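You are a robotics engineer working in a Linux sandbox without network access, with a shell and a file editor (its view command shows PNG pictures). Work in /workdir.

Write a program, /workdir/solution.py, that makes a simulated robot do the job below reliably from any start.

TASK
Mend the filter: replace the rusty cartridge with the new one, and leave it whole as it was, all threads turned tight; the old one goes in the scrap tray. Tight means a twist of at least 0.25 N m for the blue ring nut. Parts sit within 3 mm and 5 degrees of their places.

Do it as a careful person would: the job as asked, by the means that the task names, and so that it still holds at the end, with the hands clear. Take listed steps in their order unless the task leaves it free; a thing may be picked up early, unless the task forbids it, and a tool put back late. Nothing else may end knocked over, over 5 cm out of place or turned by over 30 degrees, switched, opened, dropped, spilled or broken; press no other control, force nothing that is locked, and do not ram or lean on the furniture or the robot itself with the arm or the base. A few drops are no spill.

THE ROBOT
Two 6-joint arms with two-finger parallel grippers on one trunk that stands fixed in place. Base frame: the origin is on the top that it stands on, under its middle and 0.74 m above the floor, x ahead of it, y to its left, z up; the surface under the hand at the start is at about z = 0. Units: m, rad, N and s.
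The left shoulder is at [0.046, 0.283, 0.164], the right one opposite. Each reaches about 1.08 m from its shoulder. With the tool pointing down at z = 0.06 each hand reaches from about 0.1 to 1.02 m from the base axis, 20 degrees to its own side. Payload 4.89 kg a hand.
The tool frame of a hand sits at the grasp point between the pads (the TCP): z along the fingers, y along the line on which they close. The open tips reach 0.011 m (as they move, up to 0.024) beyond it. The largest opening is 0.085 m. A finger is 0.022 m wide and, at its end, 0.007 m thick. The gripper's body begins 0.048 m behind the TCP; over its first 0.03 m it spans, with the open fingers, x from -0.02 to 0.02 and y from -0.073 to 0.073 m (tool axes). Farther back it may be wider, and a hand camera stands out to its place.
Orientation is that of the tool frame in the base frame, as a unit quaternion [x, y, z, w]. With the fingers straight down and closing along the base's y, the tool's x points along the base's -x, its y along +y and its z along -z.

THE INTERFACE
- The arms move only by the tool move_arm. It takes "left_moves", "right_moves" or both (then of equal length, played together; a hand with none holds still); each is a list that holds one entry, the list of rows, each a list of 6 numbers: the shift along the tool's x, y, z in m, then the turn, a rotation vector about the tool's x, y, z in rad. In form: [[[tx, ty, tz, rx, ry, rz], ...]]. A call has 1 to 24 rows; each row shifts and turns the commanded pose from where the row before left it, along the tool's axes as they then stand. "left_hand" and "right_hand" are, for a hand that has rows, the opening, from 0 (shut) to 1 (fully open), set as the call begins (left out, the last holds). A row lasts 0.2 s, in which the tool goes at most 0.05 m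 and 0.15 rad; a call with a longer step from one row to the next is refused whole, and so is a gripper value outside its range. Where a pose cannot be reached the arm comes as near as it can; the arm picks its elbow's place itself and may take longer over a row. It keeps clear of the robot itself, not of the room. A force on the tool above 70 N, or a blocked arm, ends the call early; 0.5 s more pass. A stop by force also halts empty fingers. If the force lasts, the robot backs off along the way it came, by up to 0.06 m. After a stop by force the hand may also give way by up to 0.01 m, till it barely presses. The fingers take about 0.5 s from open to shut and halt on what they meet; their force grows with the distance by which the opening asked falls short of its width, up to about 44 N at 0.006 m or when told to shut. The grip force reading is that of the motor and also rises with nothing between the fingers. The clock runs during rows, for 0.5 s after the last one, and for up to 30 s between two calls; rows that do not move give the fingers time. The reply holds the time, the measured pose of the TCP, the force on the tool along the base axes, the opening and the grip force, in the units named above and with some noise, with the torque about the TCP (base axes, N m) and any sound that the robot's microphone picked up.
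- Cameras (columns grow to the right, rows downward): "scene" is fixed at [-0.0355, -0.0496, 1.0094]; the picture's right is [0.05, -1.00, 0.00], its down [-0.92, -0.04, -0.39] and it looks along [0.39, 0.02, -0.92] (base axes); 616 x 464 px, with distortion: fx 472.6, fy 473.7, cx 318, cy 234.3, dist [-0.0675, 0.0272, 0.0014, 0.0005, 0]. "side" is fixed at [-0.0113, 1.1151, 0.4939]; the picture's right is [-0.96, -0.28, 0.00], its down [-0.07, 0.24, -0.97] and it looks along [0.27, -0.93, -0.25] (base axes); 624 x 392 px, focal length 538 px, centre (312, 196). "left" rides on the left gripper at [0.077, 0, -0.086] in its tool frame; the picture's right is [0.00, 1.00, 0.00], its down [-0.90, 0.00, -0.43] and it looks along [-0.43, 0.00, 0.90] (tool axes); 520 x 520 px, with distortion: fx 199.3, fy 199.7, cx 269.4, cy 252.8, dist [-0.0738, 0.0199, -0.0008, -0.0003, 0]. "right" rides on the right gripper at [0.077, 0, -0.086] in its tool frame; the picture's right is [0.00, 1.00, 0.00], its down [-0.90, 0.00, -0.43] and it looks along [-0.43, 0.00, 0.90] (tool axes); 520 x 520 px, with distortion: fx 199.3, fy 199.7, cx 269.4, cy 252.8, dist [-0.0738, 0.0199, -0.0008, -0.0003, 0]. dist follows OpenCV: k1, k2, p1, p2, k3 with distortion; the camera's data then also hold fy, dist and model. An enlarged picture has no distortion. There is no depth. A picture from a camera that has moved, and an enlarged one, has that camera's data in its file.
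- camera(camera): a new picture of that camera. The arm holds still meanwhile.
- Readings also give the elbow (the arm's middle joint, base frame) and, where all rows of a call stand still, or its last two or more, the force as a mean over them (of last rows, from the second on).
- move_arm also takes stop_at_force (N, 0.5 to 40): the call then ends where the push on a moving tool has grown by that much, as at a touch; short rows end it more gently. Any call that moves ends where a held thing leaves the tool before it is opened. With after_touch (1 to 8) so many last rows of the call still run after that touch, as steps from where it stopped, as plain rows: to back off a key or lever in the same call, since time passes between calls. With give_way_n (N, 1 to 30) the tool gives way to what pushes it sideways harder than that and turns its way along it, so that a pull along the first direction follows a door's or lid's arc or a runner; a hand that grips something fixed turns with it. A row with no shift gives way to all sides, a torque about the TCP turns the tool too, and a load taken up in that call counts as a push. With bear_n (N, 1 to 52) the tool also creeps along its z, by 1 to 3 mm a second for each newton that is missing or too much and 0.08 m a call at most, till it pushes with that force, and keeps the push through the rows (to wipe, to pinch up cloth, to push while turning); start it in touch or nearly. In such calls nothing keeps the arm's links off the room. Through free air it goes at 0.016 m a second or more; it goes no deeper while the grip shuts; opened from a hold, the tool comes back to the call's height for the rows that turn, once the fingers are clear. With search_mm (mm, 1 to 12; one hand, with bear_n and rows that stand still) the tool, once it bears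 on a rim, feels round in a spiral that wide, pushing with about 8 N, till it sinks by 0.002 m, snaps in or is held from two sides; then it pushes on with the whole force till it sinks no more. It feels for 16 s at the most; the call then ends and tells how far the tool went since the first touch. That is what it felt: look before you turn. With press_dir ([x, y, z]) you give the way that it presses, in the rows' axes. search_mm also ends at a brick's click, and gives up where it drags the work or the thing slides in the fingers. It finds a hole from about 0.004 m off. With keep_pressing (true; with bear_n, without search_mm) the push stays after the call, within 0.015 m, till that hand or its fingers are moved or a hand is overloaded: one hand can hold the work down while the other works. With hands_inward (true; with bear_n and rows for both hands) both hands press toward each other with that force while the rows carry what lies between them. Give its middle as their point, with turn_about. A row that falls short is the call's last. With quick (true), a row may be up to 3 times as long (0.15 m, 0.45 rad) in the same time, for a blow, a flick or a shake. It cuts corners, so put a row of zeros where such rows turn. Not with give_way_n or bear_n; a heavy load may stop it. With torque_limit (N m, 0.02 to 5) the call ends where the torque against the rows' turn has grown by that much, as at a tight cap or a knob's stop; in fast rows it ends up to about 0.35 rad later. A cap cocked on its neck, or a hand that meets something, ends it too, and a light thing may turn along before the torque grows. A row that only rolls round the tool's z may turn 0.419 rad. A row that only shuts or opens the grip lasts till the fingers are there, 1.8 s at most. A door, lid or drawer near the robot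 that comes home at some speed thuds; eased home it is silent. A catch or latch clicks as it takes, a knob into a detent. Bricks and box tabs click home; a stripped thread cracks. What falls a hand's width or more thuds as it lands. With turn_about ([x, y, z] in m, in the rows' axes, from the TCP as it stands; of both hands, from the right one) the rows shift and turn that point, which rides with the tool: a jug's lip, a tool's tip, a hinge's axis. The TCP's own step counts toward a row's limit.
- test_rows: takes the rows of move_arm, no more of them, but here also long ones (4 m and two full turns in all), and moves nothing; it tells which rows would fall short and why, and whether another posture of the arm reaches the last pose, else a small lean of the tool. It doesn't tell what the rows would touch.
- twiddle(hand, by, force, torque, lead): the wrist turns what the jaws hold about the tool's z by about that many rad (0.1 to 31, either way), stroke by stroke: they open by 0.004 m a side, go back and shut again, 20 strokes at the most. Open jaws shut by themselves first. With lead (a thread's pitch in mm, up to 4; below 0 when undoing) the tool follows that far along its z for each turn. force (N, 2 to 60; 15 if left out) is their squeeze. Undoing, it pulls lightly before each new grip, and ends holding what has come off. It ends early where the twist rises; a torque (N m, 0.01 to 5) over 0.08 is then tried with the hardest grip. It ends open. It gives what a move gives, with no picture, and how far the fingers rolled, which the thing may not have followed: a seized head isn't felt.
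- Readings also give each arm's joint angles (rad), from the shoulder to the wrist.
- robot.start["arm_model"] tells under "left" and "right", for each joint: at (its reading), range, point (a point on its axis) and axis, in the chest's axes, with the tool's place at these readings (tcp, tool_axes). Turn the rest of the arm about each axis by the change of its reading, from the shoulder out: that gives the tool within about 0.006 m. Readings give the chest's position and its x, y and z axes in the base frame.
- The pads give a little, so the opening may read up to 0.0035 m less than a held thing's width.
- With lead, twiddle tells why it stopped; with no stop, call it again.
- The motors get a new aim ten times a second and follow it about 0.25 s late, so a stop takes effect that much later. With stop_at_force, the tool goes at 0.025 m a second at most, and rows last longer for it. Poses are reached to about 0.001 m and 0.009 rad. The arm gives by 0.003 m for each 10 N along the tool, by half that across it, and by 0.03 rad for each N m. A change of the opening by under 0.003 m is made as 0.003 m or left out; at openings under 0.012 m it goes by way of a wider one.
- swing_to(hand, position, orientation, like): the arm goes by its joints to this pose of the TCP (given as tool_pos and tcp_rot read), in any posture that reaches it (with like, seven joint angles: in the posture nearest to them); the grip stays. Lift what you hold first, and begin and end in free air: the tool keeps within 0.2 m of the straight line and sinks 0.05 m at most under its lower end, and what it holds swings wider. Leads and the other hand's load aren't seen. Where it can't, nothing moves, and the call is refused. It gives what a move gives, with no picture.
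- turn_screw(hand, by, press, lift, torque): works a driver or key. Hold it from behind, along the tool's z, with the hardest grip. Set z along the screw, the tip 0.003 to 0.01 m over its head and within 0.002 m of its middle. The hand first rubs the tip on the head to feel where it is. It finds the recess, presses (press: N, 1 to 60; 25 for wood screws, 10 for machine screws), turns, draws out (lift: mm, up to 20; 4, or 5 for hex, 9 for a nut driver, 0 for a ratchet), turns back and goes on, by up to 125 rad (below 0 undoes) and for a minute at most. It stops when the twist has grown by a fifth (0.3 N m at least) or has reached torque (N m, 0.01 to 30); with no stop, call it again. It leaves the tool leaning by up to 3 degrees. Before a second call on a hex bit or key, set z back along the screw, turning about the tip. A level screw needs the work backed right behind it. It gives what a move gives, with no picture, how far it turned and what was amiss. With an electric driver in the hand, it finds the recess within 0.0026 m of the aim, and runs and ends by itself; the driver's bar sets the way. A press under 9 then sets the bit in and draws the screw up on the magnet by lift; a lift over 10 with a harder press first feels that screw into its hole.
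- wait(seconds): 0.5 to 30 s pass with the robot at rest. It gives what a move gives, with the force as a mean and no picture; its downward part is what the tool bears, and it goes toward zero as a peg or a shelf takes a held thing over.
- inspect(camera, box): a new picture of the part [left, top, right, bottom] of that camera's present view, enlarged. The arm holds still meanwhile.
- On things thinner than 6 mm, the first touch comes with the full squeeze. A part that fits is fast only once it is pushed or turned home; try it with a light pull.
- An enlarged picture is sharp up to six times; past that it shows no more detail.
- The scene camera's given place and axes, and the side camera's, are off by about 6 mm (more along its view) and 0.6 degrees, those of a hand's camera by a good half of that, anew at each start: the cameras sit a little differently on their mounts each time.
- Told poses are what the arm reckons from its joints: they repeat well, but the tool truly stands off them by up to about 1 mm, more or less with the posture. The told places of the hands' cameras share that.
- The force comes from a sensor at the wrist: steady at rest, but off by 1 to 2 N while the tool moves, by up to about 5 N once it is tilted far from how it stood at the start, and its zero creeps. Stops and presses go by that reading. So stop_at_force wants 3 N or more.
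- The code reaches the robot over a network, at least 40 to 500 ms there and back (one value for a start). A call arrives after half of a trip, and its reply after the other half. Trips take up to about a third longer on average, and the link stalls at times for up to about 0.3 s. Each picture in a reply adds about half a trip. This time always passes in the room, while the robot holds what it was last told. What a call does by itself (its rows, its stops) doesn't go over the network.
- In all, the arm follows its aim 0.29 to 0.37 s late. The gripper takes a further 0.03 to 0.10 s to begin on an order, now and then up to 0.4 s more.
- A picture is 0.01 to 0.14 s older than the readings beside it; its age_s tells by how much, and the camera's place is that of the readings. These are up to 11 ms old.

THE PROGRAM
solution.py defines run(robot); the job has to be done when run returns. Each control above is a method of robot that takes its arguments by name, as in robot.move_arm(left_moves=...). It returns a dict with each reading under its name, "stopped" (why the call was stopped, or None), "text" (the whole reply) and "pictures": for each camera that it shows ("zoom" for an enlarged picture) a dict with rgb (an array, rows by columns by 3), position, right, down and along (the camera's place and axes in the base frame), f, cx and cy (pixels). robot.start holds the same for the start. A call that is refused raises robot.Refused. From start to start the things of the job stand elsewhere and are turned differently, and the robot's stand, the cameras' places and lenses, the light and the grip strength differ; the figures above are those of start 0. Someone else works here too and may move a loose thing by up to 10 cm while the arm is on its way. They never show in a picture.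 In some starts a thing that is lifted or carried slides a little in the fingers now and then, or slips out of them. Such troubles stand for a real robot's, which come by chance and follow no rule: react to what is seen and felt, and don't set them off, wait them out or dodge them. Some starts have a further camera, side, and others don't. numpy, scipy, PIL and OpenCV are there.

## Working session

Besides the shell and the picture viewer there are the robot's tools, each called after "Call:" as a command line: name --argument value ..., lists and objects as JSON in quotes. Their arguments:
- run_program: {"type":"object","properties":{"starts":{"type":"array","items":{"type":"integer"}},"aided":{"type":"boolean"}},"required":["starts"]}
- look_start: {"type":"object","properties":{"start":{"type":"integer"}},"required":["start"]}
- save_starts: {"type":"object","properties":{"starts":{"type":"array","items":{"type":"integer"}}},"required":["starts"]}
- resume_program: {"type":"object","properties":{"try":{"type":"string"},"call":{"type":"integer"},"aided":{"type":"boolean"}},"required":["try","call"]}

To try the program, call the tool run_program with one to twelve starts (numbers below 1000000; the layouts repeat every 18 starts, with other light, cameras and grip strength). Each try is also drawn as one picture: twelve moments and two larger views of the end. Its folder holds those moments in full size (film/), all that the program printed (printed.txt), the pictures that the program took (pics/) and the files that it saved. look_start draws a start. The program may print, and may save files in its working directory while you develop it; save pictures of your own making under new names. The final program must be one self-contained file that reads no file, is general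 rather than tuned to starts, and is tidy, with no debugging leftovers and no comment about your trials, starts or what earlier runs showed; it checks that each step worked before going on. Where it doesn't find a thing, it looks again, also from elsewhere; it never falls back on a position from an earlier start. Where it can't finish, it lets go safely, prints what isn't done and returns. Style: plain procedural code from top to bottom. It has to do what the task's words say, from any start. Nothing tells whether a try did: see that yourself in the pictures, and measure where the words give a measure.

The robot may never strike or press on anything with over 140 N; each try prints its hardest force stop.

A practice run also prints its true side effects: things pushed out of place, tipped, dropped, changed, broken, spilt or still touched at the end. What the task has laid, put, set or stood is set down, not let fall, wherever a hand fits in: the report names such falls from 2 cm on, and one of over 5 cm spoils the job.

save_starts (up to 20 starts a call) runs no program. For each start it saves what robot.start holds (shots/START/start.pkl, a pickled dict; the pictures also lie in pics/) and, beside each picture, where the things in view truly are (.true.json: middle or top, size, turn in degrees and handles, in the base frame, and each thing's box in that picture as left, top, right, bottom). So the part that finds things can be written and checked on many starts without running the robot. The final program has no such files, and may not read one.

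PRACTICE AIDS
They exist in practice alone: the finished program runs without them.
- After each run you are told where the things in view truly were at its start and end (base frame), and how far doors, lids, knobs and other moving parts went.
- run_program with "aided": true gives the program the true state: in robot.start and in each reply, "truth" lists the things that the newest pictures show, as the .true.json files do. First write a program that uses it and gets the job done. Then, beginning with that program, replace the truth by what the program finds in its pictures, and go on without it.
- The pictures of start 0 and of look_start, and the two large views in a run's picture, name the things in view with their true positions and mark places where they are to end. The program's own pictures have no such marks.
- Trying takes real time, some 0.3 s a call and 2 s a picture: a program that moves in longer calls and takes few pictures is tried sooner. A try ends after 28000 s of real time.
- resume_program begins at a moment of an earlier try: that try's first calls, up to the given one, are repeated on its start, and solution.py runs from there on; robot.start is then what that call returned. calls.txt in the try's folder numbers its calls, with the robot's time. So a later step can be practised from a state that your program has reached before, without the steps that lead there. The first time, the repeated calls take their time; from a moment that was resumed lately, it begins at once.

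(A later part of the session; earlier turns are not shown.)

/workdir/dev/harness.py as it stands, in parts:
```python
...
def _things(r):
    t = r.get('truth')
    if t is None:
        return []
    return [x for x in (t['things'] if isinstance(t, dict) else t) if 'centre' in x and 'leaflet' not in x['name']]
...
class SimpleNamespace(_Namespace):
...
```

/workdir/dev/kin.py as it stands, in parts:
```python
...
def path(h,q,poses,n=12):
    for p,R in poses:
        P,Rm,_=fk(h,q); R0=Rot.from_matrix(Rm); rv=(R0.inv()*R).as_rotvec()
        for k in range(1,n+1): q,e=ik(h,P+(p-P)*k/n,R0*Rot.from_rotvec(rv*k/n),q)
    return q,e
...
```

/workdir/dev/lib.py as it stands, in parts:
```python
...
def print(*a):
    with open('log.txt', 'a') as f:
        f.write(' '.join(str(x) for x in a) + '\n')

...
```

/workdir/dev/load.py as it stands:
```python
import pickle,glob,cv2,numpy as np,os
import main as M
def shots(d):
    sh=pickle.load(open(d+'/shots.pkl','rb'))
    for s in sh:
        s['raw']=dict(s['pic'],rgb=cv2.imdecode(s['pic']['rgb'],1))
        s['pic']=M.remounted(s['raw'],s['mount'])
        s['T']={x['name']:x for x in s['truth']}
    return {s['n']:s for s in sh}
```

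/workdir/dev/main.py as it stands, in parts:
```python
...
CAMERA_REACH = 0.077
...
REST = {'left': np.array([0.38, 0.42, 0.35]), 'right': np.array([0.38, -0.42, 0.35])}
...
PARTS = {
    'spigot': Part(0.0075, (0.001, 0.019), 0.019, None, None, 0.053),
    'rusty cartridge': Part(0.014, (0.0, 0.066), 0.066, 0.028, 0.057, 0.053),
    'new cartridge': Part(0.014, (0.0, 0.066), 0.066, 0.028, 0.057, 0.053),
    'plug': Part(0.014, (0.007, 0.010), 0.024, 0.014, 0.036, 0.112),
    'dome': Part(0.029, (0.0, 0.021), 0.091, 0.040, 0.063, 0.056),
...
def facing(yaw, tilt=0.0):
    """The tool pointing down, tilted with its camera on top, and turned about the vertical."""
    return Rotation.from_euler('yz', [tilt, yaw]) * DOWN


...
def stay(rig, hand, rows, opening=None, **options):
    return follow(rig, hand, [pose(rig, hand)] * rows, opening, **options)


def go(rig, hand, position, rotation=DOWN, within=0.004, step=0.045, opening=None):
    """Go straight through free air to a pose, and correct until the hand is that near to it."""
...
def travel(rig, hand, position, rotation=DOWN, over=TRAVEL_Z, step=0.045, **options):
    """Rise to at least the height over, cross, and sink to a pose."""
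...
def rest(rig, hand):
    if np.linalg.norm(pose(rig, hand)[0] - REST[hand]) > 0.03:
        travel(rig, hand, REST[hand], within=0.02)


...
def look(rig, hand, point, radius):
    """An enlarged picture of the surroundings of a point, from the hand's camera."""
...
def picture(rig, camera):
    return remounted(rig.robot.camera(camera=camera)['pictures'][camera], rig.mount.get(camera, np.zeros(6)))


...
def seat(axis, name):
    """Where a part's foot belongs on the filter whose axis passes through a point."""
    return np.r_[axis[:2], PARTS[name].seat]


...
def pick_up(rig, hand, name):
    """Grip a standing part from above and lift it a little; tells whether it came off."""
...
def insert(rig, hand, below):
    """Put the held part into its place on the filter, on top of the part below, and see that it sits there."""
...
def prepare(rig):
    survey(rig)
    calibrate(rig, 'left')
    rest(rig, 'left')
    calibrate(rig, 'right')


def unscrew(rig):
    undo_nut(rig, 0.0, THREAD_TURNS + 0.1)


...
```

```bash
cd /workdir; sed -n '/> do_up_nut/,$p' runs/019_start113/log.txt | cut -c1-200 | tail -42; echo; grep -n -B12 -A14 '> search' runs/019_start115/log.txt | cut -c1-200
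```

```text
  #274 t565 r 2 [0.2543 -0.0520 0.0718] R[0.3 45.3 -64.8] F [-1.1 -1.6 1.3] Tz -0.12 w 0.0748 gf 0.0 {'right_hand': 0.882} 
  #275 t570 r 20 [0.2529 -0.0376 0.0706] R[0.4 45.8 85.0] F [2.3 -0.5 -0.6] Tz -0.3 w 0.0752 gf 0.0  
  #276 t571 r 2 [0.2517 -0.0376 0.0722] R[-0.2 45.2 85.0] F [2.3 -0.6 -0.6] Tz -0.31 w 0.0752 gf 0.0  
  #277 t573 r 3 [0.2514 -0.0370 0.0719] R[-0.2 45.2 85.0] F [2.3 -0.9 -0.3] Tz -0.32 w 0.058 gf 44.4 {'right_hand': 0.0} 
  #278 t578 r 24 [0.2584 -0.0440 0.0715] R[-0.2 45.2 3.6] F [3.0 -4.8 2.9] Tz -0.02 w 0.058 gf 44.6 {'torque_limit': 0.4} 
  #279 t584 r 21 [0.2540 -0.0509 0.0712] R[-0.2 45.2 -64.5] F [-1.0 -6.8 0.6] Tz 0.01 w 0.058 gf 44.0 {'torque_limit': 0.4} 
  #280 t586 r 2 [0.2540 -0.0509 0.0712] R[-0.0 45.3 -64.4] F [-1.5 -2.1 1.1] Tz -0.18 w 0.0752 gf 0.0 {'right_hand': 0.882} 
  #281 t590 r 20 [0.2524 -0.0358 0.0715] R[0.3 45.3 84.9] F [2.8 -0.7 -0.8] Tz -0.35 w 0.0752 gf 0.1  
  #282 t592 r 2 [0.2525 -0.0374 0.0709] R[-0.3 44.9 85.0] F [2.2 -0.6 -0.5] Tz -0.29 w 0.0752 gf 0.1  
  #283 t594 r 3 [0.2520 -0.0371 0.0708] R[-0.2 45.0 84.9] F [2.1 -0.3 -0.7] Tz -0.29 w 0.0592 gf 44.9 {'right_hand': 0.0} 
  #284 t595 r 24 [0.2529 -0.0374 0.0708] R[-0.2 44.9 76.4] F [3.0 -1.0 0.7] Tz -0.64 w 0.0592 gf 44.3 {'torque_limit': 0.4} ['stopped in row 4 (right hand): the torque grew by the amount asked; the co
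  #285 t597 r 2 [0.2528 -0.0374 0.0708] R[-0.2 44.9 77.0] F [2.5 -0.1 -0.1] Tz -0.31 w 0.0748 gf 0.0 {'right_hand': 0.882} 
  > holds_twist 0.1501
    #286 t598 r 2 [0.2521 -0.0372 0.0709] R[-0.1 44.9 85.0] F [2.1 -0.5 -0.5] Tz -0.27 w 0.0752 gf 0.1  
    = twist  -> -0.2600
    #288 t601 r 2 [0.2520 -0.0372 0.0708] R[-0.1 44.9 85.0] F [2.4 -0.2 -0.3] Tz -0.31 w 0.0752 gf 0.1  
    #289 t603 r 3 [0.2517 -0.0370 0.0709] R[-0.1 44.9 85.0] F [1.6 2.2 2.8] Tz -0.25 w 0.058 gf 44.9 {'right_hand': 0.0} 
    #290 t604 r 2 [0.2515 -0.0373 0.0709] R[-0.1 44.8 84.0] F [1.8 -1.1 0.2] Tz 0.09 w 0.058 gf 44.6  
    = twist  -> 0.2300
    #292 t607 r 2 [0.2515 -0.0375 0.0709] R[-0.0 44.9 82.5] F [1.6 -0.5 -0.1] Tz 0.16 w 0.058 gf 44.5  
    = twist  -> 0.0900
    #294 t609 r 2 [0.2517 -0.0375 0.0709] R[-0.0 45.1 80.9] F [1.6 0.6 1.9] Tz 0.22 w 0.058 gf 44.4  
    = twist  -> 0.0500
    #296 t612 r 2 [0.2520 -0.0376 0.0707] R[-0.3 45.1 79.2] F [0.5 -1.5 1.4] Tz 0.43 w 0.058 gf 44.3  
    = twist  -> 0.3700
    #298 t615 r 2 [0.2522 -0.0376 0.0706] R[-0.2 45.1 78.0] F [2.7 -0.4 -0.1] Tz -0.34 w 0.0752 gf 0.1 {'right_hand': 0.882} 
    = twist  -> -0.3600
  = holds_twist 0.1501 -> True
  #300 t618 r 4 [0.2521 -0.0386 0.1999] R[-0.2 44.9 78.0] F [2.4 -0.8 0.0] Tz -0.32 w 0.0752 gf 0.1  
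  #301 t621 r 13 [0.2509 -0.0439 0.1996] R[0.0 0.5 0.1] F [1.1 0.1 0.6] Tz -0.02 w 0.0752 gf 0.1  
= do_up_nut  -> 3.8499
> find right plug
  #302 t622 r 2 [0.2518 -0.0453 0.1865] R[-0.0 -0.1 0.1] F [0.3 -0.2 0.8] Tz -0.01 w 0.0752 gf 0.1  
  #303 inspect {'camera': 'right', 'box': [209, 197, 328, 316]} 
  = spot plug [0.2511 -0.0445 0.1120] 0.0300 0.0010 -> ([0.2481 -0.0455 0.1120], 0.9695)
  = fit_outline plug [0.2481 -0.0455 0.1120] -> ([0.2503 -0.0450 0.1120], [0.0000 0.0000 1.0000], 1.0000)
= find right plug -> [0.2503 -0.0450 0.1120]
#304 inspect {'camera': 'right', 'box': [207, 173, 328, 293]} 
= spot nut [0.2503 -0.0450 0.0480] 0.0300 0.0010 -> ([0.2513 -0.0440 0.0480], 0.6570)
= fit_outline nut [0.2513 -0.0440 0.0480] -> ([0.2505 -0.0440 0.0480], [0.0000 0.0000 1.0000], 0.7909)
#305 t625 r 5 [0.2508 -0.0448 0.3502] R[-0.0 -0.1 0.1] F [0.6 -0.2 -0.5] Tz -0.03 w 0.0752 gf 0.1  
#306 t628 r 10 [0.3785 -0.4207 0.3499] R[0.1 -0.5 -0.3] F [0.6 -0.4 0.0] Tz -0.01 w 0.0752 gf 0.1  

202-    #139 inspect {'camera': 'right', 'box': [213, 207, 323, 317]} 
203-    = spot plug [0.3896 0.0899 0.0120] 0.0300 0.0010 -> ([0.3876 0.0899 0.0120], 1.0000)
204-    = fit_outline plug [0.3876 0.0899 0.0120] -> ([0.3897 0.0897 0.0120], [0.0000 0.0000 1.0000], 1.0000)
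205-  = find right plug -> [0.3897 0.0897 0.0120]
206-> pick_up right rusty cartridge
207-  > find right rusty cartridge
208-    #140 t299 r 4 [0.3894 0.0901 0.1902] R[0.0 0.1 0.0] F [-0.2 -0.6 -0.6] Tz -0.02 w 0.0336 gf 0.1  
209-    #141 t301 r 5 [0.2428 0.0712 0.1891] R[0.0 0.0 0.0] F [0.3 -0.3 0.3] Tz -0.01 w 0.0336 gf 0.0  
210-    #142 t302 r 2 [0.2428 0.0706 0.1694] R[0.0 0.1 0.0] F [0.1 0.0 0.5] Tz 0.0 w 0.0336 gf 0.0  
211-    #143 inspect {'camera': 'right', 'box': [209, 211, 328, 329]} 
212-    = spot rusty cartridge [0.2430 0.0710 0.0530] 0.0300 0.0010 -> ([0.2460 0.0550 0.0530], 0.1049)
213-    = fit_outline rusty cartridge [0.2460 0.0550 0.0530] -> ([0.2456 0.0545 0.0530], [0.0000 0.0000 1.0000], 0.6039)
214:    > search right rusty cartridge
215-      #144 t304 r 4 [0.2426 0.0712 0.3001] R[-0.2 -0.1 0.0] F [-0.4 0.0 -0.4] Tz -0.01 w 0.0336 gf 0.0  
216-      #145 camera {'camera': 'right'} 
217-      = spot rusty cartridge [0.2960 0.0720 0.0530] 0.4000 0.0020 -> ([0.2500 0.0540 0.0530], 1.2505)
218-    #146 t306 r 2 [0.2503 0.0538 0.2996] R[0.3 -0.1 -0.0] F [-0.3 0.1 0.3] Tz -0.02 w 0.0336 gf 0.0  
219-    #147 t308 r 4 [0.2497 0.0535 0.1695] R[-0.1 -0.1 0.0] F [0.1 -0.6 1.1] Tz 0.0 w 0.0336 gf 0.0  
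220-    #148 inspect {'camera': 'right', 'box': [210, 211, 328, 329]} 
221-    = spot rusty cartridge [0.2500 0.0540 0.0530] 0.0300 0.0010 -> ([0.2470 0.0550 0.0530], 1.1443)
222-    = fit_outline rusty cartridge [0.2470 0.0550 0.0530] -> ([0.2497 0.0545 0.0530], [0.0000 0.0000 1.0000], 0.9740)
223-  = find right rusty cartridge -> [0.2497 0.0545 0.0530]
224-  #149 t310 r 2 [0.2497 0.0548 0.1536] R[-0.1 -0.2 0.0] F [-0.2 -0.1 0.2] Tz -0.01 w 0.0528 gf 0.2 {'right_hand': 0.624} 
225-  #150 t313 r 12 [0.2497 0.0551 0.1096] R[-0.1 -0.2 0.0] F [0.0 0.0 0.2] Tz 0.0 w 0.0528 gf 0.0 {'stop_at_force': 6} 
226-  #151 t315 r 4 [0.2498 0.0551 0.1098] R[0.0 0.3 0.0] F [0.0 -0.1 0.8] Tz 0.0 w 0.0281 gf 23.1 {'right_hand': 0.259} 
227-  #152 t317 r 5 [0.2498 0.0550 0.1245] R[0.0 0.3 0.0] F [-0.1 -0.1 -0.7] Tz -0.02 w 0.0281 gf 23.1 {'stop_at_force': 6} 
228-  #153 inspect {'camera': 'right', 'box': [190, 211, 346, 367]} 
```

```bash
cd /workdir; cat dev/inhand.py; python dev/inhand.py 019 2>&1 | tail -40
```

```text
import sys,glob; sys.path.insert(0,'/workdir/dev')
import load,numpy as np,main as M
np.set_printoptions(precision=1,suppress=True,linewidth=200)
for d in sorted(sum((glob.glob('/workdir/runs/'+a+'*') for a in sys.argv[1:]),[])):
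    out=[]
    for n,s in load.shots(d).items():
        if s['held'] and s['kind']=='inspect':
            p,R=s['pose']; f=p+R.apply(s['grasp'])-(0.006 if s['held']=='dome' else 0)*M.UP
            g,_,q=M.fit_outline(s['pic'],s['held'],f,free=(1,2))
            out.append(f"{s['held'][0]}{n}:{(g-f)[2]*1e3:.0f}/{q*10:.0f}")
    print(d[-8:],*out)
start107 d110:-2/8 d114:-3/10 p127:-4/5 p131:-1/5 r145:-1/9 r148:-0/9 r151:-0/9 n170:-0/8 n173:-0/9 p193:0/6 p198:0/6 d213:0/9 d216:1/7
start108 d106:-3/8 d110:-3/10 p123:-1/5 p127:1/5 r141:-0/9 r146:-1/9 r149:-1/9 n170:0/9 n174:-0/9 p195:1/5 p198:1/5 d214:-1/9 d217:1/9
start109 d109:-5/8 d113:-4/10 p126:-1/5 p130:1/5 r145:-1/9 r148:-0/9 r151:0/9 n170:-0/8 n175:-1/8 p194:-0/5 p198:-1/5 d213:-1/10 d216:-0/9
start110 d108:-2/8 d112:-2/10 p125:-2/5 p129:0/5 r143:0/9 r147:0/9 r150:-0/9 n169:0/8 n172:0/8 p191:-0/5 p194:-0/5 d210:-1/9 d214:-1/9
start111 d109:-3/8 d113:-3/10 p126:-0/5 p130:1/5 r145:-2/7 r148:-7/6 r151:-6/6 n170:-1/8 n173:-1/8 p194:-1/5 p200:-0/5 d215:-0/9 d219:-0/9
start112 d110:-2/8 d114:-3/9 p127:-0/5 p131:1/5 r148:0/9 r152:-0/9 r155:-0/9 n174:0/9 n179:-0/8 p198:1/5 p201:0/5 d217:-0/9 d221:0/8
start113 d110:-2/8 d115:-2/10 p129:-1/5 p133:0/6 r149:-1/9 r153:0/9 r156:0/9 n177:-1/8 n181:-1/8 p201:-0/5 p204:0/6 d219:1/9 d223:1/9
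start114 d108:-3/7 d112:-3/9 p126:0/5 p133:0/5 r149:-0/9 r153:-0/9 r156:-1/9 n176:-0/8 n180:-1/8 p200:1/6 p203:1/6 d219:-0/9 d223:0/8
start115 d112:-3/8 d117:-3/10 p130:-2/5 p134:0/5 r153:-1/9 r156:-1/9 r162:-1/9 n181:0/8 n185:-0/8 p204:-0/5 p208:0/5 d223:-2/9 d226:-1/9
start116 d111:-3/7 d116:-3/9 p129:-2/5 p133:0/5 r153:1/9 r157:0/9 r163:-0/9 n182:-0/8 n186:-0/8 p206:-1/4 p209:-1/4 d225:-2/9 d231:-0/9
start117 d111:-3/8 d115:-3/9 p129:-2/5 p134:-0/4 r148:-1/9 r153:0/9 r156:-1/9 n175:-0/8 n179:-0/8 p199:-0/6 p203:-1/5 d218:-0/9 d223:-0/9
start118 d111:-2/8 d117:-3/9 p130:-2/5 p134:-1/5 r152:-1/9 r158:-0/9 r163:-1/9 n182:-0/9 n185:-0/8 p204:0/5 p207:0/5 d222:-0/9 d225:0/9
```

```bash
cd /workdir; cat dev/show.py; python dev/show.py m1.png 3 420 019_start111:145,148,151 019_start115:143,148,153; sed -n '/> pick_up right rusty/,/> pick_up left/p' runs/019_start111/log.txt | cut -c1-180 | grep -v spot | head -50
```

```text
# show.py out cols size run:n,n,... ...
import sys; sys.path.insert(0,'/workdir/dev')
import load,draw,cv2,glob
ims=[]
for a in sys.argv[4:]:
    r,ns=a.split(':'); d=glob.glob('/workdir/runs/'+r+'*')[0]; sh=load.shots(d)
    for n in (sh if ns=='all' else map(int,ns.split(','))):
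        im=sh[n]['raw']['rgb'][...,::-1]; s=int(sys.argv[3])/max(im.shape[:2])
        im=cv2.resize(im,None,fx=s,fy=s,interpolation=cv2.INTER_AREA if s<1 else cv2.INTER_CUBIC)
        cv2.putText(im,f"{d.split('/')[-1]} #{n}",(3,14),0,0.45,(0,255,255),1); ims.append(im)
draw.grid(ims,int(sys.argv[2]),sys.argv[1])
> pick_up right rusty cartridge
  > find right rusty cartridge
    #136 t271 r 4 [0.3917 0.0895 0.1904] R[0.0 -0.2 -0.2] F [-0.5 0.1 -0.2] Tz -0.01 w 0.034 gf 0.0  ['head pan, tilt: [0.012, 1.159]']
    #137 t273 r 5 [0.2510 0.0485 0.1906] R[0.0 0.3 0.3] F [-0.7 0.2 0.2] Tz -0.02 w 0.034 gf 0.1  ['head pan, tilt: [0.012, 1.159]']
    #138 t274 r 2 [0.2510 0.0487 0.1690] R[0.0 -0.2 -0.2] F [-1.3 0.2 0.7] Tz 0.01 w 0.034 gf 0.0  ['head pan, tilt: [0.012, 1.159]']
    #139 inspect {'camera': 'right', 'box': [209, 199, 335, 325]} 
    = fit_outline rusty cartridge [0.2490 0.0540 0.0530] -> ([0.2520 0.0541 0.0530], [0.0000 0.0000 1.0000], 0.9026)
  = find right rusty cartridge -> [0.2520 0.0541 0.0530]
  #140 t276 r 2 [0.2523 0.0546 0.1541] R[0.0 0.3 0.3] F [-1.3 -0.2 0.5] Tz 0.0 w 0.0527 gf 0.1 {'right_hand': 0.624} ['head pan, tilt: [0.012, 1.159]']
  #141 t279 r 13 [0.2524 0.0550 0.1096] R[0.0 0.3 0.3] F [-0.9 0.1 0.9] Tz -0.01 w 0.0527 gf 0.0 {'stop_at_force': 6} ['head pan, tilt: [0.012, 1.159]']
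  #142 t280 r 2 [0.2514 0.0540 0.1096] R[0.0 -0.2 -0.2] F [-1.7 -0.6 0.6] Tz 0.0 w 0.0527 gf 0.0  ['head pan, tilt: [0.012, 1.159]']
  #143 t282 r 4 [0.2515 0.0539 0.1106] R[0.5 -0.2 -0.2] F [-1.8 2.8 2.8] Tz 0.0 w 0.0281 gf 15.2 {'right_hand': 0.259} ['head pan, tilt: [0.012, 1.159]']
  #144 t284 r 5 [0.2514 0.0538 0.1247] R[-0.1 -0.3 -0.2] F [-0.9 0.3 -0.3] Tz -0.01 w 0.0281 gf 16.0 {'stop_at_force': 6} ['head pan, tilt: [0.012, 1.159]']
  #145 inspect {'camera': 'right', 'box': [189, 197, 356, 364]} 
= pick_up right rusty cartridge -> True
#146 t285 r 2 [0.2514 0.0538 0.1446] R[-0.1 -0.2 -0.2] F [-1.4 0.4 -0.3] Tz -0.02 w 0.0281 gf 16.1  ['head pan, tilt: [0.012, 1.159]']
#147 t288 r 11 [0.2552 -0.1731 0.1445] R[-0.2 -0.2 -0.2] F [-1.1 0.5 0.4] Tz -0.01 w 0.0275 gf 16.0  ['head pan, tilt: [0.012, 1.159]']
#148 inspect {'camera': 'right', 'box': [189, 197, 356, 364]} 
#149 camera {'camera': 'right'} 
> set_down right [0.2570 -0.1710 0.0160]
  #150 t290 r 3 [0.2570 -0.1709 0.1143] R[0.3 0.3 0.3] F [-1.3 -0.2 0.4] Tz 0.0 w 0.0275 gf 15.6  ['head pan, tilt: [0.012, 1.159]']
  #151 inspect {'camera': 'right', 'box': [189, 198, 356, 365]} 
  #152 t294 r 13 [0.2567 -0.1706 0.0822] R[0.3 0.3 0.3] F [-1.3 0.0 0.4] Tz -0.01 w 0.0275 gf 15.6 {'stop_at_force': 4} ['head pan, tilt: [0.012, 1.159]', "stopped in row 10 (right
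  = lower right [0.2570 -0.1710 0.0160] -> 0.0086
  > release right
    #153 t295 r 3 [0.2568 -0.1706 0.0823] R[0.3 0.3 0.3] F [-1.3 0.0 0.7] Tz -0.01 w 0.0481 gf 0.0 {'right_hand': 0.565} ['head pan, tilt: [0.012, 1.159]']
    #154 t297 r 4 [0.2561 -0.1711 0.1414] R[0.3 0.3 0.3] F [-1.2 -0.4 0.1] Tz -0.03 w 0.0481 gf 0.0  ['head pan, tilt: [0.012, 1.159]']
  > find right rusty cartridge
    #155 t298 r 2 [0.2571 -0.1709 0.1315] R[-0.2 -0.2 -0.2] F [-1.5 0.3 1.6] Tz -0.01 w 0.0481 gf 0.1  ['head pan, tilt: [0.012, 1.159]']
    #156 inspect {'camera': 'right', 'box': [209, 199, 335, 325]} 
    = fit_outline rusty cartridge [0.2540 -0.1690 0.0160] -> ([0.2569 -0.1706 0.0160], [0.0000 0.0000 1.0000], 0.9935)
  = find right rusty cartridge -> [0.2569 -0.1706 0.0160]
#157 t300 r 6 [0.2575 -0.1714 0.3504] R[-0.1 -0.2 -0.2] F [-1.1 -0.2 0.0] Tz 0.0 w 0.0481 gf 0.0  ['head pan, tilt: [0.012, 1.159]']
#158 t303 r 8 [0.3807 -0.4201 0.3496] R[0.1 0.1 -0.2] F [-1.7 -0.1 -0.4] Tz -0.01 w 0.0481 gf 0.3  ['head pan, tilt: [0.012, 1.159]']
> find left spigot
  #159 t306 l 10 [0.2500 0.0551 0.3491] R[0.1 0.1 0.1] F [0.6 -0.5 -0.3] Tz 0.02 w 0.0851 gf 0.0  ['head pan, tilt: [0.012, 1.159]']
  #160 t308 l 7 [0.2525 0.0535 0.1227] R[-0.2 -0.1 0.1] F [0.5 -1.1 0.5] Tz 0.03 w 0.0851 gf 0.1  ['head pan, tilt: [0.012, 1.159]']
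  #161 inspect {'camera': 'left', 'box': [216, 212, 322, 318]} 
  = fit_outline spigot [0.2478 0.0553 0.0530] -> ([0.2490 0.0551 0.0530], [0.0000 0.0000 1.0000], 1.0000)
= find left spigot -> [0.2490 0.0551 0.0530]
> pick_up left new cartridge
```

View /workdir/m1.png

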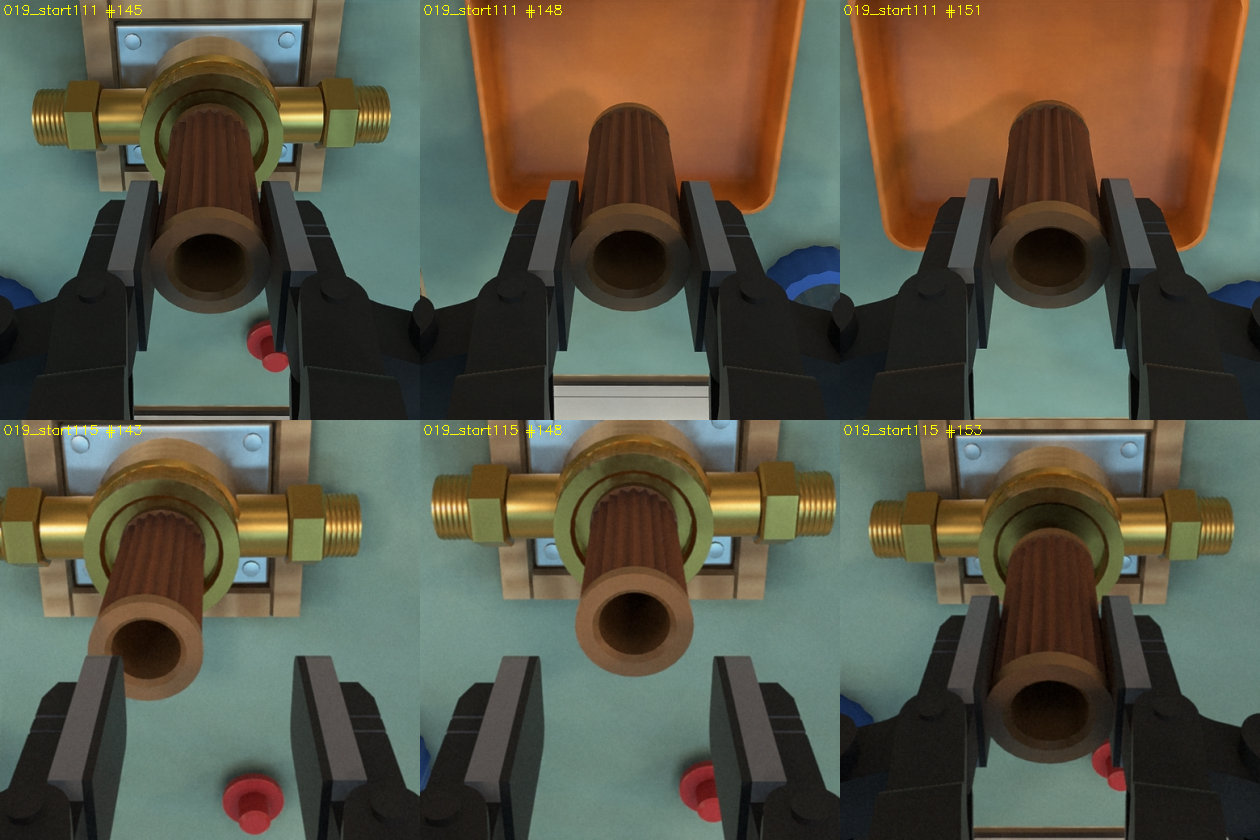

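```bash
cd /workdir; cat dev/build.sh dev/load.py dev/draw.py; python - <<'E'
import json
t=json.load(open('shots/0/pics/000_scene.true.json')) if __import__('os').path.exists('shots/0/pics/000_scene.true.json') else None
print(json.dumps(t)[:2500])
E
ls shots/0 shots/0/pics
```

```text
#!/bin/bash
cd /workdir && cat dev/main.py dev/harness.py "$@" > solution.py && python -c "import solution" && echo built
import pickle,glob,cv2,numpy as np,os
import main as M
def shots(d):
    sh=pickle.load(open(d+'/shots.pkl','rb'))
    for s in sh:
        s['raw']=dict(s['pic'],rgb=cv2.imdecode(s['pic']['rgb'],1))
        s['pic']=M.remounted(s['raw'],s['mount'])
        s['T']={x['name']:x for x in s['truth']}
    return {s['n']:s for s in sh}
import cv2,numpy as np
import main as M
def overlay(pic,name,foot,axis=M.UP,scale=1.5,text=''):
    im=cv2.resize(pic['rgb'][...,::-1].copy(),None,fx=scale,fy=scale,interpolation=cv2.INTER_CUBIC)
    pts,_=M.outline(pic['position'],name,np.asarray(foot,float),np.asarray(axis,float))
    for u,v in (M.project(pic,pts)+0.5)*scale-0.5: cv2.circle(im,(int(round(u)),int(round(v))),1,(0,255,255),-1)
    cv2.putText(im,text,(4,16),0,0.5,(0,255,255),1)
    return im
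def grid(ims,cols,out):
    h=max(i.shape[0] for i in ims); w=max(i.shape[1] for i in ims)
    ims=[cv2.copyMakeBorder(i,0,h-i.shape[0],0,w-i.shape[1],0) for i in ims]
    while len(ims)%cols: ims.append(np.zeros_like(ims[0]))
    cv2.imwrite(out,np.vstack([np.hstack(ims[i:i+cols]) for i in range(0,len(ims),cols)]))
{"time_s": 0.0, "things": [{"name": "new cartridge", "centre": [0.236, 0.162, 0.045], "size": [0.028, 0.028, 0.066], "yaw": 150.0, "tilt": 0, "foot_top_z": [0.012, 0.078], "box": [209, 275, 229, 297]}, {"name": "red end plug", "centre": [0.25, 0.005, 0.124], "size": [0.028, 0.028, 0.024], "yaw": -90.0, "tilt": 0, "foot_top_z": [0.112, 0.136], "box": [285, 265, 300, 280]}, {"name": "clear filter dome", "centre": [0.25, 0.005, 0.1], "size": [0.049, 0.049, 0.091], "yaw": -90.0, "tilt": 0, "foot_top_z": [0.054, 0.145], "box": [282, 260, 303, 290]}, {"name": "blue ring nut", "centre": [0.25, 0.005, 0.058], "size": [0.059, 0.059, 0.021], "yaw": -90.0, "tilt": 0, "foot_top_z": [0.048, 0.069], "box": [279, 270, 309, 297]}, {"name": "rusty cartridge", "centre": [0.25, 0.005, 0.086], "size": [0.028, 0.028, 0.066], "yaw": -90.0, "tilt": 0, "foot_top_z": [0.053, 0.119], "box": [286, 274, 300, 288]}, {"name": "scrap tray", "top": [0.255, -0.22, 0.016], "size": [0.12, 0.1], "yaw": -90.0}, {"name": "water filter leaflet", "centre": [0.579, 0.039, 0.133], "size": [0.42, 0.193, 0.265], "yaw": -90.0, "tilt": 0, "foot_top_z": [0.0, 0.265], "box": [180, 60, 392, 197]}, {"name": "scrap tray", "centre": [0.255, -0.22, 0.027], "size": [0.13, 0.11, 0.03], "yaw": -90.0, "tilt": 0, "foot_top_z": [0.012, 0.042], "box": [370, 261, 433, 317]}]}
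shots/0:
pics
start.pkl

shots/0/pics:
000_left.json
000_left.png
000_left.true.json
000_right.json
000_right.png
000_right.true.json
000_scene.json
000_scene.png
000_scene.true.json
000_side.json
000_side.png
000_side.true.json
```

```bash
cd /workdir; cat > dev/drop.py <<'E'


# ---- dev experiment: let parts go on the way and photograph how they land
_NAMES = {'dome': 'clear filter dome', 'plug': 'red end plug', 'rusty cartridge': 'rusty cartridge', 'new cartridge': 'new cartridge'}
def _run(robot):
    rig = SimpleNamespace(robot=robot, last=robot.start, mount={hand: np.zeros(6) for hand in REST},
                          board=None, axis=None, place={}, held=None, grasp=None)
    rng = np.random.default_rng(int(1e4 * robot.start['left_tool_pos'][0]))
    prepare(rig)
    unscrew(rig)
    for name, hand in (('dome', 'right'), ('plug', 'right'), ('rusty cartridge', 'right'), ('new cartridge', 'left')):
        rest(rig, 'left' if hand == 'right' else 'right')
        if name != 'new cartridge':
            rig.place[name] = seat(rig.axis, name)
        try:
            if not pick_up(rig, hand, name):
                continue
        except Failure as e:
            print(e)
            continue
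        way = {'dome': (0.13, -0.12), 'plug': (0.14, 0.035), 'rusty cartridge': (0.0, -0.225), 'new cartridge': (0.0, 0.15)}[name]
        xy = rig.axis[:2] + np.array(way) / np.linalg.norm(way) * rng.uniform(0.035, 0.12)
        z = {'dome': 0.224, 'plug': 0.18, 'rusty cartridge': 0.155, 'new cartridge': 0.155}[name]
        travel(rig, hand, np.r_[xy, z], facing(0, rng.uniform(-0.1, 0.1)), over=z, step=0.025)
        rig.held = None
        stay(rig, hand, 5, PARTS[name].width + 0.012)
        go(rig, hand, np.r_[xy, 0.30], opening=0.085)
        r = robot.camera(camera=hand)
        T = {x['name']: x for x in _things(r)}
        print(name, np.round(xy - rig.axis[:2], 3), [(np.round(np.array(T[n]['centre']) - np.r_[rig.axis[:2], 0], 3).tolist(), T[n]['tilt']) for n in [_NAMES[name]] + ['blue ring nut'] * (name == 'dome') if n in T])
        if _NAMES[name] in T:
            c = np.array(T[_NAMES[name]]['centre'])
            if T[_NAMES[name]]['tilt'] > 5 or name == 'plug':
                for yaw, lead in ((0, CAMERA_REACH), (0, 0), (1.5, 0)):
                    try:
                        travel(rig, hand, np.r_[c[:2], max(c[2] + 0.09, 0.17)] - facing(yaw).apply([lead, 0, 0]), facing(yaw))
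                        look(rig, hand, c, 0.08)
                    except Failure as e:
                        print(e)
    for hand in REST:
        rest(rig, hand)
    picture(rig, 'scene')
E
dev/build.sh dev/drop.py
```

```text
built
```

Call:
run_program --starts '[30,31,32,33,34,35]' --aided true

```text
start 30: the program ran to its end; ended at 386 s after 189 calls; force stops 0; side effects: inlet rusty was dropped, not set down; picture: runs/020_start30/film.png
truly, at the start (base frame, m): new cartridge middle [0.263, 0.178, 0.045], turned -99.0 degrees; red end plug middle [0.3, 0.005, 0.124], turned -90.0 degrees; clear filter dome middle [0.3, 0.005, 0.1], turned -90.0 degrees; blue ring nut middle [0.3, 0.005, 0.058], turned -90.0 degrees; rusty cartridge middle [0.3, 0.005, 0.086], turned -90.0 degrees; scrap tray top [0.305, -0.22, 0.016], turned -90.0 degrees; scrap tray middle [0.305, -0.22, 0.027], turned -90.0 degrees; water filter leaflet middle [0.628, -0.012, 0.133], turned -89.0 degrees
truly, at the end (base frame, m): new cartridge middle [0.317, 0.11, 0.026], turned -7.0 degrees; red end plug middle [0.522, 0.019, 0.016], turned 38.0 degrees; clear filter dome middle [0.381, -0.069, 0.058], turned -91.0 degrees; blue ring nut middle [0.381, -0.069, 0.023], turned -27.0 degrees; rusty cartridge middle [0.328, -0.119, 0.026], turned 162.0 degrees; scrap tray top [0.305, -0.222, 0.016], turned -90.0 degrees; scrap tray middle [0.305, -0.222, 0.027], turned -90.0 degrees
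dome [ 0.082 -0.076] [([0.082, -0.075, 0.058], 0), ([0.082, -0.075, 0.023], 0)]
plug [0.034 0.009] [([0.223, 0.013, 0.016], 104)]
rusty cartridge [ 0.    -0.078] [([0.029, -0.125, 0.026], 90)]
new cartridge [0.    0.064] [([0.018, 0.104, 0.026], 90)]

start 31: the program ran to its end; ended at 369 s after 205 calls; force stops 0; side effects: inlet rusty was dropped, not set down; picture: runs/020_start31/film.png
truly, at the start (base frame, m): new cartridge middle [0.248, 0.223, 0.045], turned -148.0 degrees; red end plug middle [0.25, -0.045, 0.124], turned -90.0 degrees; clear filter dome middle [0.25, -0.045, 0.1], turned -90.0 degrees; blue ring nut middle [0.25, -0.045, 0.058], turned -90.0 degrees; rusty cartridge middle [0.25, -0.045, 0.086], turned -90.0 degrees; scrap tray top [0.255, -0.27, 0.016], turned -90.0 degrees; water filter leaflet middle [0.581, -0.01, 0.133], turned -90.0 degrees; water filter work board middle [0.3, -0.045, 0.011], turned -90.0 degrees; brass filter head middle [0.25, -0.045, 0.042], turned -90.0 degrees
truly, at the end (base frame, m): new cartridge middle [0.306, -0.002, 0.032], turned -66.0 degrees; red end plug middle [0.331, -0.028, 0.024], turned -97.0 degrees; clear filter dome middle [0.375, -0.127, 0.037], turned -118.0 degrees; blue ring nut middle [0.348, -0.113, 0.041], turned -129.0 degrees; rusty cartridge middle [0.199, -0.128, 0.026], turned -88.0 degrees; scrap tray top [0.255, -0.27, 0.016], turned -90.0 degrees; boot dryer key middle [0.586, 0.69, 0.19], slid to -0.0 (shut 0.0, open 0.004); scrap tray middle [0.255, -0.27, 0.027], turned -90.0 degrees
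truly, parts that move: boot dryer key slides from 0 (shut) to 4 (open) mm: -0 at the start, -0 to -0 on the way, -0 at the end
dome [ 0.059 -0.055] [([0.126, -0.081, 0.037], 99), ([0.099, -0.067, 0.041], 92)]
plug [0.082 0.021] [([0.083, 0.021, 0.024], 0)]
rusty cartridge [ 0.    -0.081] [([-0.05, -0.082, 0.026], 90)]
new cartridge [0.    0.046] [([0.057, 0.044, 0.032], 102)]

start 32: the program ran to its end; ended at 383 s after 200 calls; force stops 0; side effects: inlet rusty was dropped, not set down; picture: runs/020_start32/film.png
truly, at the start (base frame, m): new cartridge middle [0.249, 0.212, 0.045], turned 101.0 degrees; red end plug middle [0.3, 0.005, 0.124], turned -90.0 degrees; clear filter dome middle [0.3, 0.005, 0.1], turned -90.0 degrees; blue ring nut middle [0.3, 0.005, 0.058], turned -90.0 degrees; rusty cartridge middle [0.3, 0.005, 0.086], turned -90.0 degrees; scrap tray top [0.305, -0.22, 0.016], turned -90.0 degrees; water filter leaflet middle [0.628, 0.005, 0.133], turned -89.0 degrees; scrap tray middle [0.305, -0.22, 0.027], turned -90.0 degrees; water filter work board middle [0.35, 0.005, 0.011], turned -90.0 degrees; brass filter head middle [0.3, 0.005, 0.042], turned -90.0 degrees
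truly, at the end (base frame, m): new cartridge middle [0.258, 0.091, 0.026], turned 122.0 degrees; red end plug middle [0.421, 0.018, 0.024], turned -85.0 degrees; clear filter dome middle [0.408, -0.037, 0.04], turned -97.0 degrees; blue ring nut middle [0.408, -0.037, 0.043], turned -131.0 degrees; rusty cartridge middle [0.254, -0.065, 0.026], turned -103.0 degrees; scrap tray top [0.305, -0.22, 0.016], turned -90.0 degrees; scrap tray middle [0.305, -0.22, 0.027], turned -90.0 degrees
dome [ 0.044 -0.041] [([0.108, -0.042, 0.04], 105), ([0.108, -0.042, 0.043], 119)]
plug [0.049 0.012] [([0.121, 0.013, 0.024], 0)]
rusty cartridge [ 0.   -0.05] [([-0.046, -0.07, 0.026], 90)]
new cartridge [0.   0.11] [([-0.042, 0.086, 0.026], 90)]

start 33: the program ran to its end; ended at 358 s after 194 calls; force stops 0; side effects: inlet rusty was dropped, not set down; picture: runs/020_start33/film.png
truly, at the start (base frame, m): new cartridge middle [0.226, 0.263, 0.045], turned -131.0 degrees; red end plug middle [0.3, 0.005, 0.124], turned -90.0 degrees; clear filter dome middle [0.3, 0.005, 0.1], turned -90.0 degrees; blue ring nut middle [0.3, 0.005, 0.058], turned -90.0 degrees; rusty cartridge middle [0.3, 0.005, 0.086], turned -90.0 degrees; scrap tray top [0.305, -0.22, 0.016], turned -90.0 degrees; water filter leaflet middle [0.622, 0.005, 0.133], turned -90.0 degrees; scrap tray middle [0.305, -0.22, 0.027], turned -90.0 degrees
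truly, at the end (base frame, m): new cartridge middle [0.347, 0.077, 0.026], turned -111.0 degrees; red end plug middle [0.384, 0.026, 0.024], turned -88.0 degrees; clear filter dome middle [0.378, -0.059, 0.058], turned -90.0 degrees; blue ring nut middle [0.378, -0.059, 0.023], turned -30.0 degrees; rusty cartridge middle [0.249, -0.085, 0.026], turned -89.0 degrees; scrap tray top [0.305, -0.22, 0.016], turned -90.0 degrees; scrap tray middle [0.305, -0.22, 0.027], turned -90.0 degrees
truly, parts that move: boot dryer key slides from 0 (shut) to 4 (open) mm: -0 at the start, -0 to -0 on the way, -0 at the end
dome [ 0.07  -0.064] [([0.077, -0.064, 0.058], 0), ([0.077, -0.064, 0.023], 0)]
plug [0.082 0.021] [([0.083, 0.021, 0.024], 0)]
rusty cartridge [ 0.   -0.09] [([-0.052, -0.09, 0.026], 90)]
new cartridge [0.   0.09] [([0.046, 0.072, 0.026], 90)]

start 34: the program ran to its end; ended at 411 s after 205 calls; force stops 0; side effects: inlet rusty was dropped, not set down; picture: runs/020_start34/film.png
truly, at the start (base frame, m): new cartridge middle [0.242, 0.205, 0.045], turned 97.0 degrees; red end plug middle [0.25, 0.055, 0.124], turned -90.0 degrees; clear filter dome middle [0.25, 0.055, 0.1], turned -90.0 degrees; blue ring nut middle [0.25, 0.055, 0.058], turned -90.0 degrees; rusty cartridge middle [0.25, 0.055, 0.086], turned -90.0 degrees; scrap tray top [0.255, -0.17, 0.016], turned -90.0 degrees; water filter leaflet middle [0.574, 0.05, 0.133], turned -90.0 degrees; boot dryer key middle [0.586, 0.79, 0.19], slid to -0.0 (shut 0.0, open 0.004); scrap tray middle [0.255, -0.17, 0.027], turned -90.0 degrees
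truly, at the end (base frame, m): new cartridge middle [0.302, 0.135, 0.026], turned 85.0 degrees; red end plug middle [0.339, 0.078, 0.024], turned -88.0 degrees; clear filter dome middle [0.367, -0.014, 0.041], turned -113.0 degrees; blue ring nut middle [0.369, -0.015, 0.042], turned -180.0 degrees; rusty cartridge middle [0.23, -0.061, 0.026], turned 6.0 degrees; scrap tray top [0.255, -0.17, 0.016], turned -90.0 degrees; scrap tray middle [0.255, -0.17, 0.027], turned -90.0 degrees
truly, parts that move: boot dryer key slides from 0 (shut) to 4 (open) mm: -0 at the start, -0 to -0 on the way, -0 at the end
dome [ 0.041 -0.037] [([0.117, -0.07, 0.041], 106), ([0.119, -0.071, 0.042], 120)]
plug [0.09  0.022] [([0.089, 0.022, 0.024], 0)]
rusty cartridge [ 0.    -0.071] [([-0.02, -0.117, 0.026], 90)]
new cartridge [0.    0.083] [([0.052, 0.079, 0.026], 90)]

start 35: the program ran to its end; ended at 344 s after 191 calls; force stops 0; side effects: inlet fresh on the floor; inlet rusty was dropped, not set down; picture: runs/020_start35/film.png
truly, at the start (base frame, m): new cartridge middle [0.226, 0.193, 0.045], turned 16.0 degrees; red end plug middle [0.3, 0.005, 0.124], turned -90.0 degrees; clear filter dome middle [0.3, 0.005, 0.1], turned -90.0 degrees; blue ring nut middle [0.3, 0.005, 0.058], turned -90.0 degrees; rusty cartridge middle [0.3, 0.005, 0.086], turned -90.0 degrees; scrap tray top [0.305, -0.22, 0.016], turned -90.0 degrees; water filter leaflet middle [0.624, 0.015, 0.133], turned -90.0 degrees; water filter work board middle [0.35, 0.005, 0.011], turned -90.0 degrees; brass filter head middle [0.3, 0.005, 0.042], turned -90.0 degrees; scrap tray middle [0.305, -0.22, 0.027], turned -90.0 degrees
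truly, at the end (base frame, m): new cartridge middle [-0.429, 0.045, -0.726], turned -114.0 degrees; red end plug middle [0.403, 0.031, 0.024], turned -88.0 degrees; clear filter dome middle [0.377, -0.064, 0.058], turned -88.0 degrees; blue ring nut middle [0.377, -0.064, 0.023], turned -34.0 degrees; rusty cartridge middle [0.284, -0.098, 0.026], turned -13.0 degrees; scrap tray top [0.305, -0.22, 0.016], turned -90.0 degrees; scrap tray middle [0.305, -0.22, 0.027], turned -90.0 degrees
dome [ 0.075 -0.069] [([0.077, -0.068, 0.058], 0), ([0.077, -0.068, 0.023], 0)]
plug [0.105 0.026] [([0.103, 0.027, 0.024], 0)]
rusty cartridge [ 0.    -0.066] [([-0.016, -0.102, 0.026], 90)]
new cartridge [0.    0.041] [([-0.701, 0.104, -0.726], 90)]
the left hand cannot reach [-0.324  0.108  0.3  ]
the left hand cannot reach [-0.401  0.108  0.299]
the left hand cannot reach [-0.401  0.108  0.299]
```

```bash
cd /workdir; python - <<'E'
import sys; sys.path.insert(0,'dev')
import load,glob
for d in sorted(glob.glob('runs/020_*')):
    sh=load.shots(d)
    print(d[-2:], [(n, s['kind'][0]+s['camera'][0]) for n,s in sh.items() if n>100 and (s['kind']=='camera' or not s['held'])])
E
```

```text
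30 [(101, 'ir'), (111, 'cr'), (114, 'ir'), (124, 'cr'), (127, 'ir'), (131, 'ir'), (135, 'ir'), (139, 'ir'), (149, 'cr'), (152, 'ir'), (156, 'ir'), (160, 'ir'), (165, 'il'), (175, 'cl'), (178, 'il'), (182, 'il'), (186, 'il'), (189, 'cs')]
31 [(101, 'ir'), (112, 'cr'), (115, 'ir'), (119, 'ir'), (123, 'ir'), (126, 'ir'), (136, 'cr'), (139, 'ir'), (143, 'ir'), (147, 'ir'), (151, 'ir'), (161, 'cr'), (164, 'ir'), (168, 'ir'), (172, 'ir'), (177, 'il'), (181, 'il'), (191, 'cl'), (194, 'il'), (198, 'il'), (202, 'il'), (205, 'cs')]
32 [(101, 'ir'), (111, 'cr'), (114, 'ir'), (118, 'ir'), (122, 'ir'), (125, 'ir'), (135, 'cr'), (138, 'ir'), (142, 'ir'), (146, 'ir'), (150, 'ir'), (160, 'cr'), (163, 'ir'), (167, 'ir'), (171, 'ir'), (176, 'il'), (186, 'cl'), (189, 'il'), (193, 'il'), (197, 'il'), (200, 'cs')]
33 [(101, 'ir'), (111, 'cr'), (114, 'ir'), (124, 'cr'), (127, 'ir'), (131, 'ir'), (135, 'ir'), (139, 'ir'), (150, 'cr'), (153, 'ir'), (157, 'ir'), (161, 'ir'), (166, 'il'), (180, 'cl'), (183, 'il'), (187, 'il'), (191, 'il'), (194, 'cs')]
34 [(103, 'ir'), (113, 'cr'), (116, 'ir'), (120, 'ir'), (124, 'ir'), (127, 'ir'), (137, 'cr'), (140, 'ir'), (144, 'ir'), (148, 'ir'), (152, 'ir'), (162, 'cr'), (165, 'ir'), (169, 'ir'), (173, 'ir'), (178, 'il'), (180, 'il'), (191, 'cl'), (194, 'il'), (198, 'il'), (202, 'il'), (205, 'cs')]
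35 [(101, 'ir'), (112, 'cr'), (115, 'ir'), (125, 'cr'), (128, 'ir'), (132, 'ir'), (136, 'ir'), (140, 'ir'), (150, 'cr'), (153, 'ir'), (157, 'ir'), (161, 'ir'), (166, 'il'), (176, 'cl'), (191, 'cs')]
```

```bash
cd /workdir; python dev/show.py m1.png 4 340 020_start31:115,119,164,194 020_start32:114,118,163,189 020_start30:127,131,135,189
```

```text
(no output)
```

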